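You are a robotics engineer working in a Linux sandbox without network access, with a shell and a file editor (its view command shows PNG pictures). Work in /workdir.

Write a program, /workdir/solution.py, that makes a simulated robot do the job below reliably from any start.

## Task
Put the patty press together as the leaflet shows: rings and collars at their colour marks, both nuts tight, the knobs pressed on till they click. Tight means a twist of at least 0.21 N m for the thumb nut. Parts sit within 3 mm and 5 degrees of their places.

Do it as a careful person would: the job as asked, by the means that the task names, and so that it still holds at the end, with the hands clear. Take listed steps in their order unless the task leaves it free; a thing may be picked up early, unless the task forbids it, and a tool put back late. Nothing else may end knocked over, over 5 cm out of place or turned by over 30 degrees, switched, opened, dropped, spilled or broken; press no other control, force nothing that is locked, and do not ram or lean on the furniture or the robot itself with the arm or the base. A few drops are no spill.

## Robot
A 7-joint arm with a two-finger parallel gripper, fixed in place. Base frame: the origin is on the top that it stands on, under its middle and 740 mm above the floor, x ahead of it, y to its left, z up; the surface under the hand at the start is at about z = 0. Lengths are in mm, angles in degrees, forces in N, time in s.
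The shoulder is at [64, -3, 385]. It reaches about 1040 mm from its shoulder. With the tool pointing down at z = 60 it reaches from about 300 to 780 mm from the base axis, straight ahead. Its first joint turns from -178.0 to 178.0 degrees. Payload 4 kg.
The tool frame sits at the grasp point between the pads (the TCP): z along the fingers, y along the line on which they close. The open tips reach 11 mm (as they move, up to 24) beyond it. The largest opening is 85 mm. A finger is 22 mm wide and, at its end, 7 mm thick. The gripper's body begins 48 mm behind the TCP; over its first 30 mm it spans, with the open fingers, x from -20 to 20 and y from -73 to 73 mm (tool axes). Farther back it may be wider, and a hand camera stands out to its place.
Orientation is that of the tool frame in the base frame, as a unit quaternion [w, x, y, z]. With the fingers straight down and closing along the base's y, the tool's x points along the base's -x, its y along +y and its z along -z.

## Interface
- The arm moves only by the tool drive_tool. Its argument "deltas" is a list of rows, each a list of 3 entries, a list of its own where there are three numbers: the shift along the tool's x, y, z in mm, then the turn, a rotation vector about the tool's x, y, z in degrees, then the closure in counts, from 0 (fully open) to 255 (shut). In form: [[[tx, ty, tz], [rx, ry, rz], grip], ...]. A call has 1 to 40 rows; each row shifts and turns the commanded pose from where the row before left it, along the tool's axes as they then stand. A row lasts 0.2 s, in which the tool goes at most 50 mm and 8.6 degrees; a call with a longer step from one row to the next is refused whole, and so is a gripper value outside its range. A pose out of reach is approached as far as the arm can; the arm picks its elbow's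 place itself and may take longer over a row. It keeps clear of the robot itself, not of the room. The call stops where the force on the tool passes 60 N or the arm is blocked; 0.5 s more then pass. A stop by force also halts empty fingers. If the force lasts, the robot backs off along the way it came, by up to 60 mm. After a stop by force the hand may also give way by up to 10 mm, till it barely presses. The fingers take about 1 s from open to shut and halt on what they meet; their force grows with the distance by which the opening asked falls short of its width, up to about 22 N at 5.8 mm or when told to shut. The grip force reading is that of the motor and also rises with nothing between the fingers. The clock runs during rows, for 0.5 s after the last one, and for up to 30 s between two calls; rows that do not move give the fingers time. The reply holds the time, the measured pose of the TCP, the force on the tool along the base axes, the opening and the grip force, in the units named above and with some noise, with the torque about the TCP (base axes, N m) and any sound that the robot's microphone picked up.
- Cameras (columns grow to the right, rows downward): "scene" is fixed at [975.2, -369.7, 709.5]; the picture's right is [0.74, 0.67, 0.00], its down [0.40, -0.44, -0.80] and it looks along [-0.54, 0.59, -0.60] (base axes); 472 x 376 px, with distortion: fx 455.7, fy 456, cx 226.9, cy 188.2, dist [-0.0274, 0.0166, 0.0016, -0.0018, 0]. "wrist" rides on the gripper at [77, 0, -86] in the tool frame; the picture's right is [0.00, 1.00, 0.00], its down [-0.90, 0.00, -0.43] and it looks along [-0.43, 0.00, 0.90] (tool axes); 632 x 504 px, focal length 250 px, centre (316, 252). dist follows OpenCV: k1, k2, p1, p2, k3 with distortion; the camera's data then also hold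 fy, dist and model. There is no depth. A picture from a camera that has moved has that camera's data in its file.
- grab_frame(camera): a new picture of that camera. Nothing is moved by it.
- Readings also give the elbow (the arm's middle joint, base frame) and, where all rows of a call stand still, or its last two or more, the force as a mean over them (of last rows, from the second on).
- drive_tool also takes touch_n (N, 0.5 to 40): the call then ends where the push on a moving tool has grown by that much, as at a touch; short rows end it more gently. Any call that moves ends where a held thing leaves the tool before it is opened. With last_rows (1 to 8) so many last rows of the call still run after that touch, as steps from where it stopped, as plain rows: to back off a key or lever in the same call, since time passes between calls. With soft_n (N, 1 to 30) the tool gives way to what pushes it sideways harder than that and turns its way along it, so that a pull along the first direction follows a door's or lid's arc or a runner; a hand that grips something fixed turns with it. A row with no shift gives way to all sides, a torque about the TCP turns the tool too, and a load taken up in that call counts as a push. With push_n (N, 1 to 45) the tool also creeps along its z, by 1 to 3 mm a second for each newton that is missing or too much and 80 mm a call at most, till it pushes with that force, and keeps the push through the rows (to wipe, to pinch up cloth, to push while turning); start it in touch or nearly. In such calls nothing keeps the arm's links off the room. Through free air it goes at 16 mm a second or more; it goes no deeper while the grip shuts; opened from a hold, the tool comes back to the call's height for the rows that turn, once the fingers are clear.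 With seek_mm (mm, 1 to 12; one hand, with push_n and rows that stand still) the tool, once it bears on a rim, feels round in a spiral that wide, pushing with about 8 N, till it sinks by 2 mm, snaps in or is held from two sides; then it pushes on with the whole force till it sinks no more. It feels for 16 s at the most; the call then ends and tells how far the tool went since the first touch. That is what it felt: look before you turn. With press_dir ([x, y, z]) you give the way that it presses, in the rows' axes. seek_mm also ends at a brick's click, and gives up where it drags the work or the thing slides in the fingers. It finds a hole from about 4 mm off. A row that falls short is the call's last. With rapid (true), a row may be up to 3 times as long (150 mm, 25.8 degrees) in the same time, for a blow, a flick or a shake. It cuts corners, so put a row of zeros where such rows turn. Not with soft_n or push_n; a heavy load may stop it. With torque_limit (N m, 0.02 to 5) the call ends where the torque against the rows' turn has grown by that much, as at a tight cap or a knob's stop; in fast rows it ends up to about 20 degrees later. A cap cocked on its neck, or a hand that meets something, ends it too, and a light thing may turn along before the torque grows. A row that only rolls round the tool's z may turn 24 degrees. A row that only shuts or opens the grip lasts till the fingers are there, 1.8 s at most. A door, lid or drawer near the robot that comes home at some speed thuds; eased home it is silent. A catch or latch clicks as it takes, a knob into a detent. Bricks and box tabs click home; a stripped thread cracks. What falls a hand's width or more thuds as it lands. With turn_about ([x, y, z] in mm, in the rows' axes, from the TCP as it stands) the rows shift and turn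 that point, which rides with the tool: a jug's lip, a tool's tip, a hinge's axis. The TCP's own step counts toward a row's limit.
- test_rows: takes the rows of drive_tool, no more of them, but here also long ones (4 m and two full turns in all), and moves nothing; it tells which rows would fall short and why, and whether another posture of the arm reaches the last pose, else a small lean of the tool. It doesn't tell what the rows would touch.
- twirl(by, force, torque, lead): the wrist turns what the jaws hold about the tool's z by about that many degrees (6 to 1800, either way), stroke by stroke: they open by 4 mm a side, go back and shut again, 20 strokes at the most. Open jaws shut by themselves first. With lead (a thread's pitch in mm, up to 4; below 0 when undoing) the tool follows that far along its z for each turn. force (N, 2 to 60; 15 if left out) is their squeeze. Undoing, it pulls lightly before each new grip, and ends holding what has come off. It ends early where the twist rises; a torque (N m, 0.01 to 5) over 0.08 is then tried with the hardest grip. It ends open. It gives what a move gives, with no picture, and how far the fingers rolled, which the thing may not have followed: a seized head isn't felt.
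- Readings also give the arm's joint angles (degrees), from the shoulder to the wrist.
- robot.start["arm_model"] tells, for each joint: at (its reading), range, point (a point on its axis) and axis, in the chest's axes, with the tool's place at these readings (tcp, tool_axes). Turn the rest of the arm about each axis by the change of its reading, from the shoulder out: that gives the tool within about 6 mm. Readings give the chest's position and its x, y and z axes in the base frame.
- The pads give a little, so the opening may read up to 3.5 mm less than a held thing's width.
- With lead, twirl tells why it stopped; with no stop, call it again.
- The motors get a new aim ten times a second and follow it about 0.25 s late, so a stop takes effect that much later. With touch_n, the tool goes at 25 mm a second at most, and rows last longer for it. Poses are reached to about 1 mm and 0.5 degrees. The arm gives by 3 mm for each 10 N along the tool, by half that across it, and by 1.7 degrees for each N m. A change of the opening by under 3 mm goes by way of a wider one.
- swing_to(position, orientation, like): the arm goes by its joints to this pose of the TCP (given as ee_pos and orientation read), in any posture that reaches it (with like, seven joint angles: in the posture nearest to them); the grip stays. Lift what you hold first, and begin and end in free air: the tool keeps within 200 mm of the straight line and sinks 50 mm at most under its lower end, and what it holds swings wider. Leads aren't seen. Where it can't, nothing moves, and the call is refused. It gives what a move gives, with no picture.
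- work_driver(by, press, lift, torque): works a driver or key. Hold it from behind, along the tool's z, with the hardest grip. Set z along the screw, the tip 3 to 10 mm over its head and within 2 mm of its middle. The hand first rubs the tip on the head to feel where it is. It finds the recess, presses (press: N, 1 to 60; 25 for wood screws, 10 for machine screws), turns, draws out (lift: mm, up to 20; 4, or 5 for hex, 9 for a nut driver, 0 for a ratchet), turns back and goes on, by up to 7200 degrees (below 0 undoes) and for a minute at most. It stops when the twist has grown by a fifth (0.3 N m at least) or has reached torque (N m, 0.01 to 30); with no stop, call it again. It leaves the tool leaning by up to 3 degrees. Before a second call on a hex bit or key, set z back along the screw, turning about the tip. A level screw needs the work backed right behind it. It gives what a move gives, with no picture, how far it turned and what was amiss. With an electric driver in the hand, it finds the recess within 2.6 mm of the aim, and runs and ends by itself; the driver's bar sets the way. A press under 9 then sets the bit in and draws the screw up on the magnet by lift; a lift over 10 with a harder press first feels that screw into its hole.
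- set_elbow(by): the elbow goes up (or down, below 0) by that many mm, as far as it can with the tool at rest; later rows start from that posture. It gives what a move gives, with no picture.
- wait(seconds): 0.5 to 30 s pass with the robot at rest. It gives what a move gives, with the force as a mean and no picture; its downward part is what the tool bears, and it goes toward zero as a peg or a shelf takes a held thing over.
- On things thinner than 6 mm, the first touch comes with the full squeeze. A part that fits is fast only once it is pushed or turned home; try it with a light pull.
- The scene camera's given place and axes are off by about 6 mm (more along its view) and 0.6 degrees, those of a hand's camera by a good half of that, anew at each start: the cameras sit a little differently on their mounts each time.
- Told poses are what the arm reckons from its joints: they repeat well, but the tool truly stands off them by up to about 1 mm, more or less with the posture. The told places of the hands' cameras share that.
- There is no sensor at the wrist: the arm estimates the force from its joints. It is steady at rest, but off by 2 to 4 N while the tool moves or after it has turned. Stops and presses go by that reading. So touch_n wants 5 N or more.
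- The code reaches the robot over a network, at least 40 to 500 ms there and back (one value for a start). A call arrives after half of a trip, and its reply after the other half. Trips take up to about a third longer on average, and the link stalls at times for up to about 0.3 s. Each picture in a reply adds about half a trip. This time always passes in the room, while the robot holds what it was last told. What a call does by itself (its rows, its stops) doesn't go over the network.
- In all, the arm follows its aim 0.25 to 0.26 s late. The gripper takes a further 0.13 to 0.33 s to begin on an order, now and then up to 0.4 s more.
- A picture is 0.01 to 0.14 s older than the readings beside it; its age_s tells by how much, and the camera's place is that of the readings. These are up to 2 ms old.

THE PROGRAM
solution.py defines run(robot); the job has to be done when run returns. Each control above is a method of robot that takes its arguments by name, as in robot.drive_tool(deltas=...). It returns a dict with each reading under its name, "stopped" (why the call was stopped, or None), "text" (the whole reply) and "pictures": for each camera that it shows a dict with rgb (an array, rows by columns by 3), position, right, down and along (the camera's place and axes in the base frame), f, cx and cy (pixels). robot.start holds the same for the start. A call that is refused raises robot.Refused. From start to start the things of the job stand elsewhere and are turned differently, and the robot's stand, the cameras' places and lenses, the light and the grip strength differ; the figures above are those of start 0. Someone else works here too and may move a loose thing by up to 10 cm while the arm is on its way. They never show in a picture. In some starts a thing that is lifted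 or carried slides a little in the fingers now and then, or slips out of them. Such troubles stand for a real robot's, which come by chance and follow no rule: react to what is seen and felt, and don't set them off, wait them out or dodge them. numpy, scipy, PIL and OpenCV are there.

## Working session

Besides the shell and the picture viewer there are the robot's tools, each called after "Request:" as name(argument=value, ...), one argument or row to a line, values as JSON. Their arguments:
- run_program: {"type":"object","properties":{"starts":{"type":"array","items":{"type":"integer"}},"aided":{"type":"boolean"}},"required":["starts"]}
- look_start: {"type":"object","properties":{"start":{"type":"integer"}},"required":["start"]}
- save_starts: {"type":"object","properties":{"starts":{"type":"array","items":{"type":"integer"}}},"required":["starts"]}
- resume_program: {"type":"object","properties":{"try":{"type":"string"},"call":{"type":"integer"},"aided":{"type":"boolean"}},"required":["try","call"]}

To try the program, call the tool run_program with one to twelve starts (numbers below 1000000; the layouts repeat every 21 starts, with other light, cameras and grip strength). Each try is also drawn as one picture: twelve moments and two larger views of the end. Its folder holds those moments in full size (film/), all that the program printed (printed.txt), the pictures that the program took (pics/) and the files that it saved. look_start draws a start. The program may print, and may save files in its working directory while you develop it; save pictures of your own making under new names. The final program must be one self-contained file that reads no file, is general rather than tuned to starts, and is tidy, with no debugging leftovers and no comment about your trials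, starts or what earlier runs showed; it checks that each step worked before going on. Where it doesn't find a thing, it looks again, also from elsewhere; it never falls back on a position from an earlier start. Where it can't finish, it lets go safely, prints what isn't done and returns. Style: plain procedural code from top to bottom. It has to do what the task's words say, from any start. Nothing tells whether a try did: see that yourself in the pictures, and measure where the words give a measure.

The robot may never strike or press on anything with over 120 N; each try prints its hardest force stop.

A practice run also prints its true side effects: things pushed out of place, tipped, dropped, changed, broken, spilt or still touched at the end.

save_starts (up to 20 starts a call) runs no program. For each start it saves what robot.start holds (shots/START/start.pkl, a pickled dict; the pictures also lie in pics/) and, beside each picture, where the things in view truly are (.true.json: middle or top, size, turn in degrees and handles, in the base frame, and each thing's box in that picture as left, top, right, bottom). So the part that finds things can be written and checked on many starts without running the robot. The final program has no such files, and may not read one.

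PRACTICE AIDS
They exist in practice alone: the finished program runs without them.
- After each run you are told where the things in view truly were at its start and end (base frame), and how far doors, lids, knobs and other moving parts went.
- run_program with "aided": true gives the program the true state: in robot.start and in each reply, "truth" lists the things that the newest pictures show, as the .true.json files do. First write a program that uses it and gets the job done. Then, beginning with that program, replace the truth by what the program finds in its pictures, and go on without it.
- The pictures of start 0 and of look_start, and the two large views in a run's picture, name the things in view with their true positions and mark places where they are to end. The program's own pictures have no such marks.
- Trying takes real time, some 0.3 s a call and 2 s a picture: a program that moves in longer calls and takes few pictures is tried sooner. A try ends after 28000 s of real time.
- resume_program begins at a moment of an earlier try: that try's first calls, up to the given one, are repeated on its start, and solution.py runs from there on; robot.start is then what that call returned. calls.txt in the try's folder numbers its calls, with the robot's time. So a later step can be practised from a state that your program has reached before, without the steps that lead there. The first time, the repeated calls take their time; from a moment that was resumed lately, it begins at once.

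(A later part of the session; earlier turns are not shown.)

```bash
cd /workdir; ls; wc -l src/*.py; cat mk.sh
```

```text
__pycache__
dev
lg.sh
mk.sh
pics
runs
shots
solution.py
src
start0
  355 src/1_head.py
  237 src/2_vision.py
  124 src/3_room.py
  137 src/4_moving.py
  110 src/5_finding.py
  374 src/6_parts.py
  128 src/7_planning.py
  446 src/8_handling.py
   46 src/9_run.py
 1957 total
#!/bin/bash
cd /workdir; cat src/[0-9]*.py dev/debug.py "$@" > solution.py; python -m pyflakes solution.py 2>/dev/null; python -m py_compile solution.py
```

```bash
cd /workdir; cat src/1_head.py src/4_moving.py
```

```text
"""Puts the patty press together in the leaflet's order.

Every part is found by fitting its outline to pictures of the wrist camera.
Lengths are in mm and angles in degrees. A pose is a pair: a place and a 3 x 3
matrix of axes. A part's place is the middle of its foot; its z axis points up
when it stands as it does in the press.
"""
from functools import lru_cache
from itertools import permutations, product
from types import SimpleNamespace

import cv2
import numpy as np
from scipy.spatial import ConvexHull, cKDTree
from scipy.spatial.transform import Rotation

UP = np.array([0.0, 0.0, 1.0])
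LEVEL = np.eye(3)

# Round parts: outer wall as (radius, height) from the foot up, radius of the
# bore, circles that show as edges, and circles that show only on the outline.
SHAPES = {
    "disc": dict(wall=[(23, 0), (23, 10), (22.3, 11)], bore=0,
                 rims=[(23, 0.3), (23, 10.2), (4, 0)], soft=[]),
    "ring": dict(wall=[(27.9, 0), (27.9, 32)], bore=23.9,
                 rims=[(27.8, 0.2), (27.8, 31.8), (23.9, 0.2), (23.9, 31.8)], soft=[]),
    "plunger": dict(wall=[(23, 0), (23, 10), (5, 10), (5, 81), (3.2, 84)], bore=0,
                    rims=[(22.9, 0.3), (22.9, 9.8), (5, 10), (3.2, 84)], soft=[(5, 81)]),
    "sleeve": dict(wall=[(10, 0), (10, 58)], bore=4.5,
                   rims=[(10, 0), (10, 58), (4.5, 0.3), (4.5, 57.7)], soft=[]),
    "collar": dict(wall=[(11, 0), (11, 14)], bore=5.6,
                   rims=[(10.9, 0.2), (10.9, 13.8), (5.6, 0.3), (5.6, 13.7)], soft=[]),
    "nut": dict(wall=[(7.7, 0), (7.7, 6), (14.5, 6), (14.5, 15.3), (7.7, 16)], bore=4.2,
                rims=[(14.4, 15.4), (7.7, 16), (4.2, 15.7), (7.7, 0), (4.2, 0.3)], soft=[(14.5, 6)]),
    "knob": dict(wall=[(9.2, 0), (9.2, 10), (15.2, 13.5), (15.2, 21.5), (13.6, 23.5), (7, 25), (0.1, 25.3)], bore=0,
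                 rims=[(5, 0), (13.6, 23.5)], soft=[(9.2, 0), (15.2, 13.5), (15.2, 21.5), (7, 25)]),
}
BRIDGE_SIZE = (135, 16, 10)
BRIDGE_HOLES = [(-120, 5), (-68, 6), (0, 6), (68, 6), (120, 5)]
BASE_SIZE = (134, 54.1, 14)
STATIONS = (-68, 0, 68)
POSTS = (-120, 120)
POST_TOP = 97
MARK_Y, MARK_SIZE = -44.2, (22.85, 6.5)
MARK_COLOURS = ("red", "yellow", "green")
BOARD_TOP = 8
LYING_TILT = dict(disc=90, ring=90, plunger=103, sleeve=90, collar=90, nut=90, knob=66)
SYMMETRIC = ("ring", "sleeve", "collar", "bridge")

# Heights of a part's foot where it begins to go on, and where it comes to rest.
HEIGHTS = dict(disc=(21, 14), ring=(25, 14), plunger=(46, 25), sleeve=(97, 14),
               bridge=(109, 72), nut=(97, 89.6), collar=(109, 82), knob=(109, 98))

# A plunger differs from a disc by its stem alone, a nut from a knob by its brass core.
LOOKALIKES = dict(disc="plunger", knob="nut")

# Kind, colour and number of the parts, in the order in which they are best told apart.
PARTS = ([("bridge", "black", 1)] + [("ring", colour, 1) for colour in MARK_COLOURS]
         + [("plunger", "steel", 3), ("disc", "pale", 3), ("sleeve", "pale", 2), ("nut", "black", 2), ("knob", "black", 3)]
         + [("collar", colour, 1) for colour in MARK_COLOURS])
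COLOURS = {kind: colour for kind, colour, _ in PARTS}

state = SimpleNamespace()


# ---------------------------------------------------------------- geometry

def unit(v):
    return v / (np.linalg.norm(v, axis=-1, keepdims=True) + 1e-12)


def length(v):
    return np.linalg.norm(v, axis=-1)


def dot(a, b):
    return (a * b).sum(-1)


def turn(vector):
    """The matrix of a rotation vector given in degrees."""
    return cv2.Rodrigues(np.radians(np.asarray(vector, float)))[0]


def turn_vector(axes):
    return np.degrees(Rotation.from_matrix(axes).as_rotvec())


def angle_about(a, b, axis):
    return np.degrees(np.arctan2(dot(np.cross(a, b), axis), dot(a, b)))


def angle_between(a, b):
    return np.degrees(np.arccos(np.clip(dot(a, b), -1, 1)))


def heading_of(v):
    return np.degrees(np.arctan2(v[..., 1], v[..., 0]))


def turn_onto(a, b):
    """The least rotation that takes direction a to direction b."""
    return turn(unit(np.cross(a, b + [1e-7, 2e-7, 0])) * angle_between(a, b))


def to_world(pose, points):
    return np.asarray(points) @ pose[1].T + pose[0]


def to_local(pose, points):
    return (np.asarray(points) - pose[0]) @ pose[1]


def compose(outer, inner):
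    return to_world(outer, inner[0]), outer[1] @ inner[1]


def invert(pose):
    return -pose[0] @ pose[1], pose[1].T


def stacked(poses):
    return tuple(map(np.stack, zip(*poses)))


def best_of(entries, sign=1):
    """The entry whose first item is the highest, or with a sign of -1 the lowest."""
    return max(entries, key=lambda entry: sign * entry[0])


def grid(*ranges):
    return np.stack(np.meshgrid(*ranges, indexing="ij"), -1).reshape(-1, len(ranges)).astype(float)


def box_points(low, high, spacing):
    """Points all over the surface of a box."""
    points = grid(*[np.linspace(a, b, int((b - a) / spacing) + 2) for a, b in zip(low, high)])
    return points[(np.isclose(points, low) | np.isclose(points, high)).any(1)]


def circle(radius, height, spacing, x=0.0):
    """Rows of point and tangent round a level circle."""
    a = np.linspace(0, 2 * np.pi, max(12, int(2 * np.pi * radius / spacing)), endpoint=False)
    return np.c_[x + radius * np.cos(a), radius * np.sin(a), height + 0 * a, -np.sin(a), np.cos(a), 0 * a]


def segment(a, b, spacing):
    """Rows of point and tangent along a straight edge, short of its ends."""
    a, b = np.array(a, float), np.array(b, float)
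    count = max(1, round(length(b - a) / spacing))
    return np.c_[a + (np.arange(count)[:, None] + 0.5) / count * (b - a), np.tile(unit(b - a), (count, 1))]


# ---------------------------------------------------------------- shapes of the parts

def height_of(kind):
    return BRIDGE_SIZE[2] if kind == "bridge" else BASE_SIZE[2] if kind == "base" else SHAPES[kind]["wall"][-1][1]


def radius_of(kind):
    return BRIDGE_SIZE[1] if kind == "bridge" else max(r for r, _ in SHAPES[kind]["wall"])


def middle_of(kind, pose):
    return to_world(pose, UP * height_of(kind) / 2)


@lru_cache(None)
def surface(kind, spacing=4.0):
    """Points all over a part, in its own axes."""
    if kind in SHAPES:
        shape = SHAPES[kind]
        path = [(shape["bore"], 0)] + shape["wall"] + [(shape["bore"], height_of(kind))]
        rows = np.vstack([segment((*a, 0), (*b, 0), spacing) for a, b in zip(path, path[1:])])
        return np.vstack([circle(r, h, spacing)[:, :3] for r, h in rows[:, :2]])
    x, y, z = BRIDGE_SIZE if kind == "bridge" else BASE_SIZE
    boxes = [((-x, -y, 0), (x, y, z))]
    if kind == "base":
        boxes += [((p - 4, -4, z), (p + 4, 4, POST_TOP)) for p in POSTS]
        boxes += [((p - 3, -3, z), (p + 3, 3, z + 7)) for p in STATIONS]
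    return np.vstack([box_points(low, high, spacing) for low, high in boxes])


def runs_through(kind, points, rays):
    """Whether the rays from these points pass through a round part."""
    shape = SHAPES[kind]
    radii, heights = np.array(shape["wall"], float).T
    probe = points[:, None] + rays[:, None] * np.geomspace(1, 85, 36)[:, None]
    r, h = np.hypot(probe[..., 0], probe[..., 1]), probe[..., 2]
    solid = (r < np.interp(h, heights, radii) - 0.25) & (r >= shape["bore"] * 1.04)
    return (solid & (h > 0.35) & (h < heights[-1] - 0.35)).any(1)


@lru_cache(None)
def round_model(kind, elevation, distance):
    """Edges and surface points of a round part that show to an eye in its x-z plane."""
    shape = SHAPES[kind]
    eye = distance * np.array([np.cos(np.radians(elevation)), 0, np.sin(np.radians(elevation))])
    spacing = 1.8 + radius_of(kind) / 16
    edges = [circle(r, h, spacing) for r, h in shape["rims"]]
    outline = [circle(r, h, spacing) for r, h in shape["soft"]]
    for (r0, h0), (r1, h1) in zip(shape["wall"], shape["wall"][1:]):
        if h1 - h0 > 1:
            c = (r0 + (r1 - r0) / (h1 - h0) * (eye[2] - h0)) / max(eye[0], 1e-3)
            for s in (np.sqrt(1 - c * c), -np.sqrt(1 - c * c)) if abs(c) < 1 else ():
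                edges.append(segment((r0 * c, r0 * s, h0), (r1 * c, r1 * s, h1), spacing * distance / eye[0]))
    edges += [rows[~runs_through(kind, rows[:, :3], unit(rows[:, :3] - eye))] for rows in outline]
    edges = np.vstack(edges)
    skin = surface(kind, 2 * spacing)
    skin = skin[~runs_through(kind, skin, unit(eye - skin)) & runs_through(kind, skin, unit(skin - eye))]
    return edges[~runs_through(kind, edges[:, :3], unit(eye - edges[:, :3]))], skin[::1 + len(skin) // 40]


def bridge_model(eye, on_side):
    x, y, top = BRIDGE_SIZE
    near, far = (top, 0) if eye[2] > top / 2 else (0, top)
    edges = [] if on_side else [circle(r, near, 2.5, at) for at, r in BRIDGE_HOLES]
    for s in (-1, 1):
        edges += [segment((-x, s * y, z), (x, s * y, z), 7) for z in (near, far) if z == near or s * eye[1] > y]
        edges += [segment((s * x, -y, z), (s * x, y, z), 3) for z in (near, far) if z == near or s * eye[0] > x]
        if on_side:
            edges.append(segment((s * x, np.sign(eye[1]) * y, 0), (s * x, np.sign(eye[1]) * y, top), 2))
    upper = ([np.sign(eye[1]) * y], (3, 7)) if on_side else ((-10, 10), [near])
    return np.vstack(edges), grid(np.linspace(-130, 130, 14), *upper)


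def base_model(eye):
    x, y, top = BASE_SIZE
    a, b = MARK_SIZE
    edges = []
    for s in (-1, 1):
        edges += [segment((4 - x, s * y, top), (x - 4, s * y, top), 7),
                  segment((s * x, 4 - y, top), (s * x, y - 4, top), 5)]
        for at in STATIONS:
            edges += [segment((at - a + 4, MARK_Y + s * b, top), (at + a - 4, MARK_Y + s * b, top), 3),
                      segment((at + s * a, MARK_Y - 3, top), (at + s * a, MARK_Y + 3, top), 1)]
        for at in POSTS:
            foot = np.array([at, 0, 0]) + 3.9 * s * unit(np.cross(UP, eye - [at, 0, 0]))
            edges.append(segment(foot + 20 * UP, foot + 92 * UP, 6))
    return np.vstack(edges), grid(STATIONS, [MARK_Y], [top])


def model(kind, pose, eye):
    """Edge points, their tangents and surface points of a part as an eye sees them."""
    eye = to_local(pose, eye)
    if kind in SHAPES:
        elevation = 2 * round(np.degrees(np.arctan2(eye[2], np.hypot(eye[0], eye[1]))) / 2)
        edges, skin = round_model(kind, elevation, 1.4 ** round(np.log(length(eye)) / np.log(1.4)))
        pose = pose[0], pose[1] @ turn(UP * heading_of(eye))
    else:
        edges, skin = bridge_model(eye, abs(pose[1][2, 2]) < 0.5) if kind == "bridge" else base_model(eye)
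    return to_world(pose, edges[:, :3]), edges[:, 3:] @ pose[1].T, to_world(pose, skin)


# ---------------------------------------------------------------- shape of the robot

STAND = np.array([[-90.0, -140.0, 66.0], [120.0, 216.0, 101.0]])
POLE, POLE_RADIUS = np.array([-51.0, 166.0]), 31
SHOULDER = np.array([60.0, 0.0, 384.8])
UPPER_ARM, FOREARM, HAND = 420.8, 314.4, 309.5
CAMERA_MOUNT = np.array([76.6, 0.0, -86.6]), Rotation.from_euler("xz", [-25.47, 90], degrees=True).as_matrix()

# The first joint ends short of the pole and of the robot's back, so that the arm never has to pass them.
JOINT_RANGE = np.array([[-85, 0, -175, 8, -175, -117, -175], [112, 126, 175, 149, 175, 117, 175]])
SWIVELS, WRIST_SIDES = grid(np.arange(-100, 101, 10), (1, -1)).T


def tip_depth(opening):
    """How far the finger tips reach beyond the TCP."""
    return np.sqrt(57.15 ** 2 - (opening / 2 - 5.5) ** 2) - 32.55


def hand_boxes(opening):
    """The hand as boxes in the tool's axes; the first seven are fingers and palm."""
    gap, tip = opening / 2, tip_depth(opening)
    boxes = []
    for x, thick, back, front in ((11, 7.5, 12, 0), (11, 15, 40, 12), (18, 32, 66, 40)):
        boxes += [((-x, gap, tip - back), (x, gap + thick, tip - front)),
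                  ((-x, -gap - thick, tip - back), (x, -gap, tip - front))]
    span = 62 + opening / 7
    return np.array(boxes + [((-20, -span, -100), (20, span, -48)), ((-46, -46, -300), (46, 46, -78)),
                             ((40, -19, -118), (97, 19, -76)), ((35, -50, -170), (78, 50, -130)),
                             ((-63, -22, -138), (-35, 22, -82))], float)


@lru_cache(None)
def hand_points(opening, spacing):
    """Points all over the hand, closest together at the finger tips."""
    return np.vstack([box_points(low, high, spacing * (1 + max(0, -high[2]) / 20)) for low, high in hand_boxes(opening)])


def finger_tips(opening):
    points = hand_points(opening, 3.0)
    return points[points[:, 2] == points[:, 2].max()]


def carried(poses, points):
    """Where points that ride with the tool are at each of many poses."""
    return points @ np.swapaxes(poses[1], -1, -2) + poses[0][..., None, :]


def pointing_down(heading):
    """The axes of a tool that points down, with its camera looking along the heading."""
    return turn(UP * heading) * [-1, 1, -1]


def stand_gap(points):
    """How far points are from the robot's plate and from the pole on it, which has a flange."""
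    plate = length(points - np.clip(points, *STAND))
    pole = length(points[..., :2] - POLE) - np.interp(points[..., 2], (60, 95, 115, 140), (0, 49, 49, POLE_RADIUS))
    return np.minimum(plate, pole)


def pole_gap(elbow, wrist):
    """How far the arm's middle line is from the pole. The elbow is bulkier than the links."""
    along = np.linspace(0, 1, 10)[:, None]
    elbow, wrist = elbow[..., None, :2], wrist[..., None, :2]
    links = np.concatenate([elbow + (SHOULDER[:2] - elbow) * along, elbow + (wrist - elbow) * along], -2)
    gaps = length(links - POLE)
    return np.minimum(gaps.min(-1), gaps[..., 0] - 44)


def arm_at(joints):
    """The elbow, the wrist and the tool's pose for rows of joint angles."""
    upper = Rotation.from_euler("ZY", joints[:, :2], degrees=True)
    fore = upper * Rotation.from_euler("ZY", joints[:, 2:4] * [-1, 1], degrees=True)
    hand = fore * Rotation.from_euler("ZYZ", joints[:, 4:] * [-1, 1, -1], degrees=True)
    elbow = SHOULDER + upper.apply(UP * UPPER_ARM)
    wrist = elbow + fore.apply(UP * FOREARM)
    return elbow, wrist, (wrist + hand.apply(UP * HAND), hand.as_matrix() * [-1, -1, 1])


def postures(poses):
    """The joint angles of every posture that reaches each pose, and how strained it is."""
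    z, y = poses[1][..., None, :, 2], poses[1][..., None, :, 1]
    wrist = poses[0][..., None, :] - HAND * z - SHOULDER
    reach, out = length(wrist)[..., None], unit(wrist)
    along = (reach ** 2 + UPPER_ARM ** 2 - FOREARM ** 2) / (2 * reach)
    above, swivel = unit(UP - out * out[..., 2:]), np.radians(SWIVELS)[:, None]
    aside = np.cos(swivel) * above + np.sin(swivel) * np.cross(out, above)
    elbow = along * out + np.sqrt(np.maximum(UPPER_ARM ** 2 - along ** 2, 1)) * aside
    upper, fore = unit(elbow), unit(wrist - elbow)
    lift, bend = unit(np.cross(UP, upper)), np.cross(aside, out)
    nod = unit(np.cross(fore, z) + 1e-6 * bend) * WRIST_SIDES[:, None]
    joints = np.stack([heading_of(upper), angle_between(UP, upper), -angle_about(lift, bend, upper),
                       angle_about(upper, fore, bend), -angle_about(bend, nod, fore),
                       angle_about(fore, z, nod), -angle_about(nod, -y, z)], -1)
    room = np.minimum(joints - JOINT_RANGE[0], JOINT_RANGE[1] - joints)
    gap = pole_gap(elbow + SHOULDER, wrist + SHOULDER)
    strain = ((SWIVELS / 30) ** 2 + (joints[..., 4] / 110) ** 2 + np.maximum(122 - gap, 0) ** 2 / 200
              + (np.maximum([25, 12, 25, 25, 25, 25, 25] - room, 0) ** 2).sum(-1) / 200
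              + (overreach(elbow + SHOULDER) / 20) ** 2)
    return joints, np.where((room.min(-1) > 5) & (gap > 94), strain, np.inf)


# ---------------------------------------------------------------- moving

def note(reply):
    """Keeps the readings of a reply."""
    w, x, y, z = reply["orientation"]
    state.tool = np.array(reply["ee_pos"], float), Rotation.from_quat([x, y, z, w]).as_matrix()
    state.joints, state.opening = np.array(reply["joint angles"], float), reply["gripper_width"]
    state.heard += " " + str(reply.get("heard") or "")
    return reply


def counts_for(opening):
    return int(np.clip(round((85.5 - opening) / 0.336), 0, 255))


def raised(pose, by):
    return pose[0] + UP * np.asarray(by)[..., None], pose[1]


def drive(goal, step=30.0, **options):
    """Takes the tool straight to a pose. Returns whether it got there without a stop."""
    start = state.aim
    shift, rotation = goal[0] - start[0], turn_vector(start[1].T @ goal[1])
    count = int(max(length(shift) / step, length(rotation) / 6)) + 1
    rows = [[(shift / count @ start[1] @ turn(rotation * k / count)).tolist(), (rotation / count).tolist(), state.grip]
            for k in range(count)]
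    for first in range(0, count, 40):
        stopped = note(state.robot.drive_tool(deltas=rows[first:first + 40], **options))["stopped"]
        if stopped:
            break
    arrived = not stopped and length(state.tool[0] - goal[0]) < 4
    on_line = start[0] + unit(shift) * dot(state.tool[0] - start[0], unit(shift))
    if arrived:
        state.aim = goal
    elif length(rotation) < 1 and length(on_line - state.tool[0]) < 2:
        state.aim = on_line, goal[1]
    else:
        state.aim = state.tool
    return arrived


def set_opening(opening):
    """Opens or closes the fingers; 0 shuts them with their whole force."""
    state.grip = counts_for(opening) if opening else 255
    note(state.robot.drive_tool(deltas=[[[0, 0, 0], [0, 0, 0], state.grip]]))


def swing(joints, retreat=True):
    """Takes the arm by its joints to a posture. Returns whether it got there.
    Where the arm meets something, it goes back and from then on keeps farther from where walls may be."""
    before = present_posture()
    place, axes = (a[0] for a in arm_at(joints[None])[2])
    x, y, z, w = Rotation.from_matrix(axes).as_quat().tolist()
    stopped = note(state.robot.swing_to(position=place.tolist(), orientation=[w, x, y, z], like=joints.tolist()))["stopped"]
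    arrived = not stopped and length(state.tool[0] - place) < 4 and length(turn_vector(state.tool[1].T @ axes)) < 2
    state.aim = (place, axes) if arrived else state.tool
    if not arrived and "left the tool" not in (stopped or "") and retreat:
        state.border = max(state.border - 15, 0)
        swing(before, False)
    return arrived


def present_posture():
    joints = postures(state.aim)[0]
    return joints[length(joints - state.joints).argmin()]


def load_points(spacing):
    """Points on the hand and on what it holds, in the tool's axes."""
    points = hand_points(round(min(state.opening, 85)), spacing)
    return np.vstack([points, to_world(state.held.pose, surface(state.held.kind, 8.0))]) if state.held else points


def route_risk(maps, routes):
    """A cost for the detour and for what the arm comes near when it swings through each row of postures."""
    along, legs = np.linspace(0, 1, 10)[:, None], np.diff(routes, axis=1)
    elbow, wrist, poses = arm_at((routes[:, :-1, None] + legs[:, :, None] * along).reshape(-1, 7))
    points, places = carried(poses, load_points(12.0)), poses[0].reshape(-1, len(along), 3)
    straight = places[:, :1] + (places[:, -1:] - places[:, :1]) * along
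    dangers = np.stack([3 * (np.maximum(maps[16][cells_of(points)] + 10, 125) - points[..., 2]).max(-1),
                        2 * (117 - pole_gap(elbow, wrist)), 3 * (30 - stand_gap(points).min(-1)),
                        hand_overreach(poses) - 16, overreach(elbow) / 8, length(places - straight).ravel() - 170,
                        (straight[..., 2].min(1, keepdims=True) - places[..., 2]).ravel() - 35])
    dangers = np.maximum(dangers, 0).reshape(len(dangers), len(routes), -1)
    detour = np.abs(legs).max(2).sum(1) - np.abs(legs.sum(1)).max(1)
    return (dangers.max(2) - dangers[..., [0, -1]].max(2)).sum(0) + detour / 15 + legs.shape[1]


def route(maps, goal, refusals):
    """The postures by way of which the arm swings most safely to a goal; more of them are tried while the risk is high.
    After refusals, other ways get their turn, and a wrist that has to bend over to its other side is first stretched."""
    start = present_posture()
    found = [(route_risk(maps, np.array([[start, goal]]))[0] + 1000 * refusals, [start, goal])]
    for count, bearable in ((1, 4), (1, 15), (2, 20), (2, 30), (3, 40)):
        if best_of(found, -1)[0] > bearable:
            risk, way = np.inf, np.linspace(start, goal, count + 2)
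            for spread in (2, 1.5, 1, 0.7, 0.4):
                trials = np.tile(way, (90, 1, 1))
                scatter = state.random.uniform(0, spread, (90, count, 1)) * [12, 9, 12, 14, 12, 16, 35]
                trials[:, 1:-1] = np.clip(state.random.normal(way[1:-1], scatter), JOINT_RANGE[0] + 8, JOINT_RANGE[1] - 8)
                if refusals % 3 and start[5] * np.sign(goal[5]) < 3:
                    trials[:, 1, 5] = 4 * np.sign(goal[5])
                risks = route_risk(maps, trials) + state.random.uniform(0, 3 * refusals, 90)
                risk, way = best_of([(risk, way), *zip(risks, trials)], -1)
                if risk < bearable + 2 * refusals:
                    break
            found.append((risk, way))
    return best_of(found, -1)[1][1:]


def rise():
    """Lifts the hand and its load to where they can travel: straight up, once clear of the robot's plate."""
    tips = to_world(state.aim, UP * 18)
    out = way_out(tips, state.aim[1])
    if tips[2] < STAND[0, 2] and length(out) > 2:
        drive((state.aim[0] + UP * 15 + out, state.aim[1]), 10)
    lack = TRAVEL_HEIGHT - to_world(state.aim, load_points(12.0))[:, 2].min()
    return lack < 4 or drive(raised(state.aim, lack), 25)


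def travel(goal):
    """Swings to a posture, by way of another one where that is safer. Returns whether it got there."""
    maps = height_maps()
    for refusals in range(24):
        try:
            return all(swing(leg) for leg in route(maps, goal, refusals))
        except state.robot.Refused:
            continue
    return False


def look():
    """A new view from the wrist camera."""
    picture = state.robot.grab_frame(camera="wrist")["pictures"]["wrist"]
    return make_view(picture, (state.tool[0], camera_axes(picture) @ CAMERA_MOUNT[1].T), state.opening)
```

```bash
cd /workdir; cat src/7_planning.py; cat src/9_run.py
```

```text
# ---------------------------------------------------------------- choosing a grip

# Width, middle of the wall that can be gripped, height of a grip from above, and its depth in the fingers.
GRIPS = dict(disc=(46, 5.5, 7, 4), ring=(56, 16, 24, 8), plunger=(10, 35, 68, 10), sleeve=(20, 29, 48, 10),
             bridge=(32, 5, 5, 5), nut=(29.3, 10, 11, 5), collar=(22, 7, 9, 5), knob=(30.5, 17.5, 17.5, 6.5))

# Parts that can also be gripped across two flat faces when they lie on their side.
THICKNESS = dict(disc=11, plunger=10, bridge=10, ring=32, collar=14)
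PLAY = 12
LEANS = (0, 7, 15, 24, 34, 45, 55, 65, 77, 90, 103, 115, 125, 135, 146, 165, 180)
OUT_OF_THE_QUESTION = 150


@lru_cache(None)
def grips(kind):
    """The ways to grip a part, easiest first. pose is the tool's in the part's axes, lean its angle
    from the part's axis, and pad the middle of the grip in the tool's axes."""
    width, middle, height, depth = GRIPS[kind]
    holds = []
    for lean, along in product({side * lean for lean in LEANS for side in (1, -1)}, range(-24, 37, 12)):
        level = middle + (height - middle) * np.cos(np.radians(lean)) + along
        if along == 0 or middle > 25 and 15 < level < height + 6:
            holds.append((abs(lean) / 3.5 + abs(along) / 3, abs(lean), width, UP * level, turn([0, lean, 0])))
    if kind in THICKNESS:
        holds.append((40, 90, THICKNESS[kind], np.array([0, 5 - radius_of(kind), THICKNESS[kind] / 2]), turn([90, 0, 0])))
    found = []
    for (cost, lean, span, contact, axes), less, aside in product(holds, (0, 0.5, 1), (0, -5, 5, -8, 8)):
        axes, pad = axes @ pointing_down(0), np.array([aside, 0, tip_depth(span) - depth + less * (depth - 1.5)])
        found.append(SimpleNamespace(cost=cost + 5 * less ** 2 + 3 * less + abs(aside) ** 3 / 50, lean=lean,
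                                     width=span, pad=pad, pose=(contact - axes @ pad, axes)))
    return sorted(found, key=lambda grip: grip.cost)


def spun(kind, pose):
    """All the poses at which a part is just as it is at this one."""
    ends = [pose, flipped(kind, pose)] if kind in SYMMETRIC else [pose]
    return stacked([(place, axes @ turn(UP * angle)) for place, axes in ends
                    for angle in range(0, 360, 180 if kind == "bridge" else 9)])


def way_out(place, axes):
    """The shift, square to the fingers, that takes what is at this place clear of the robot's plate."""
    away = (place - np.clip(place, STAND[0] + 40, STAND[1] - 40)) * [1, 1, 0]
    away = unit(away) * np.maximum(42 - length((place - np.clip(place, *STAND))[..., None, :2]), 0)
    return away - axes[..., 1] * dot(axes[..., 1], away)[..., None]


def reaching(maps, kind, poses, grip):
    """What it costs the arm to hold a part at each of these poses with this grip, coming from above,
    and its postures over them at the height of travel."""
    places, axes = carried(poses, grip.pose[0][None])[:, 0], poses[1] @ grip.pose[1]
    slant, skew = angle_between(axes[:, :, 2], -UP), np.abs(axes[:, 2, 1])
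    cost = np.where((slant < 66.5) & (skew < 0.6), (skew / 0.2) ** 2 + (np.maximum(slant - 35, 0) / 6) ** 2, np.inf)
    body = carried(poses, np.vstack(convex_pieces(kind)))
    hand = np.vstack([hand_points(grip.width + PLAY, 4.0), finger_tips(grip.width)])
    cost += np.interp((axes[:, 2] @ hand.T).min(1) + places[:, 2], (0, 0.5, 2.5), (OUT_OF_THE_QUESTION, 8, 0))
    out, joints = way_out(body.mean(1), axes), np.zeros((len(cost), 7))
    keep = cost < OUT_OF_THE_QUESTION
    if keep.any():
        tools = places[keep], axes[keep]
        beyond = np.maximum(hand_overreach(tools) - overreach(body[keep]).max(1), 0)
        cost[keep] += crowding(maps, carried(tools, hand), out.any()) + np.minimum((beyond / 8) ** 2, beyond * 0.8)
        if out.any():
            points = carried(raised(tools, 15), np.vstack([hand, to_local(grip.pose, surface(kind))]))
            cost[keep] += crowding(maps, points + out[keep, None])
        keep = cost < OUT_OF_THE_QUESTION
    if keep.any():
        lifts = np.linspace(0, TRAVEL_HEIGHT - body[..., 2].min(), 3)[:, None]
        every, strain = postures(raised((places[keep] + out[keep] * (lifts[..., None] > 0), axes[keep]), lifts))
        strain = strain.max(0) + np.maximum(np.ptp(every, axis=0).max(-1) - 45, 0)
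        cost[keep] += strain.min(1)
        joints[keep] = every[-1, np.arange(len(strain)), strain.argmin(1)]
    return cost, joints


def way_cost(start, goal):
    return np.abs(goal - start).max(-1) / 60


def best_move(parts, targets, most_lean=180, bound=OUT_OF_THE_QUESTION):
    """The easiest way to pick one of these parts up so that it can be put at one of the target poses.
    None if all ways cost more than the bound."""
    best = None
    for part in parts:
        maps, poses = height_maps(part), spun(part.kind, part.pose)
        tilts = [angle_between(axes[:, :, 2], UP) for _, axes in (poses, targets)]
        for grip in grips(part.kind):
            if grip.lean > most_lean or grip.cost > bound - 2 or max(np.abs(t - grip.lean).min() for t in tilts) > 66:
                continue
            picks, joints = reaching(maps, part.kind, poses, grip)
            picks += grip.cost + way_cost(state.joints, joints)
            picks += sum(25 * np.exp(-length(joints - tried) / 40) for tried in state.tried[:-1])
            if picks.min() < bound - 2:
                puts, ends = reaching(maps, part.kind, targets, grip)
                picks += (puts + way_cost(joints[:, None], ends)).min(1)
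                k = picks.argmin()
                if picks[k] < bound - 1:
                    bound = picks[k]
                    best = SimpleNamespace(cost=bound, part=part, pose=(poses[0][k], poses[1][k]), grip=grip,
                                           joints=joints[k], targets=targets)
    return best


def best_put(targets):
    """The posture from which the held part is best put at one of the target poses, and that pose; or None."""
    grip = SimpleNamespace(width=state.held.grip.width, pose=invert(state.held.pose))
    cost, joints = reaching(height_maps(), state.held.kind, targets, grip)
    k = (cost + way_cost(state.joints, joints)).argmin()
    return (joints[k], (targets[0][k], targets[1][k])) if cost[k] < OUT_OF_THE_QUESTION else None


def free_spots(kind, tilt):
    """Poses for a part just above the bare table, in easy reach and as far from all else as can be."""
    room = cv2.distanceTransform((height_maps()[2] == 0).astype(np.uint8), cv2.DIST_L2, 5) * CELL
    spots = SHOULDER * [1, 1, 0] + grid(np.arange(-640, 641, 10), np.arange(-640, 641, 10), [0])
    room = np.minimum(room[cells_of(spots)], stand_gap(spots + UP * STAND[1, 2]) - 30)
    merit = (np.minimum(room, 150 if kind == "bridge" else 75) - overreach(spots, state.border)
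             - np.abs(length(spots - SHOULDER * [1, 1, 0]) - 380) / 5 - length(spots - state.base[0]) / 20)
    spins = [0] if not tilt else [90, 270] if kind == "bridge" else [0, 90, 180, 270]
    turns = [turn(UP * heading) @ turn([0, tilt, 0]) @ turn(UP * spin) for heading in range(0, 360, 15) for spin in spins]
    poses = []
    while not poses or len(poses) < 3 * len(turns) and room[merit.argmax()] > (140 if kind == "bridge" else 45):
        spot = spots[merit.argmax()]
        poses += [resting(kind, axes, spot, 3) for axes in turns]
        merit[length(spots - spot) < 90] = -np.inf
    return stacked(poses)


# ---------------------------------------------------------------- the job

def begin(robot):
    vars(state).clear()
    vars(state).update(robot=robot, random=np.random.default_rng(0), mount=CAMERA_MOUNT, heard="", grip=0,
                       base=None, marks=MARK_COLOURS, loose=[], fitted=[], held=None, tried=[], bumps=[],
                       first_views=[], visited=[], area=None, border=45,
                       clutter=np.zeros((0, 3)), board_votes=np.zeros((MAP_CELLS, MAP_CELLS), np.float32))
    note(robot.start)
    state.aim, state.start = state.tool, state.tool[0]


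def steps_left():
    """Kind, colour and place along the base of the parts that are not fitted yet, in the leaflet's order."""
    marked = list(zip(state.marks, STATIONS))
    steps = ([("disc", "pale", x) for x in STATIONS] + [("ring", colour, x) for colour, x in marked]
             + [("plunger", "steel", x) for x in STATIONS] + [("sleeve", "pale", x) for x in POSTS]
             + [("bridge", "black", 0)] + [("nut", "black", x) for x in POSTS]
             + [("collar", colour, x) for colour, x in marked] + [("knob", "black", x) for x in STATIONS])
    return [(kind, colour, x) for kind, colour, x in steps if not fitted_at(kind, x)]


def assemble():
    for _ in range(len(steps_left()) + 10):
        part = put_in(*steps_left()[0])
        if part and part.kind == "nut":
            tighten(part)
        if part and part.kind == "knob":
            press_home(part)
        if not steps_left():
            return
    raise RuntimeError("parts keep coming off again")


def run(robot):
    begin(robot)
    try:
        views = measure_base()
        search(missing(), views, patience=10)
        state.first_views, state.area = views, free_area()
        assemble()
        print("The press is put together.")
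    except (RuntimeError, robot.Refused) as trouble:
        print(f"Not done: {trouble}. Still to be fitted:", ", ".join(kind for kind, _, _ in steps_left()) or "nothing")
    put_aside()
    drive(raised(state.aim, 70))
```

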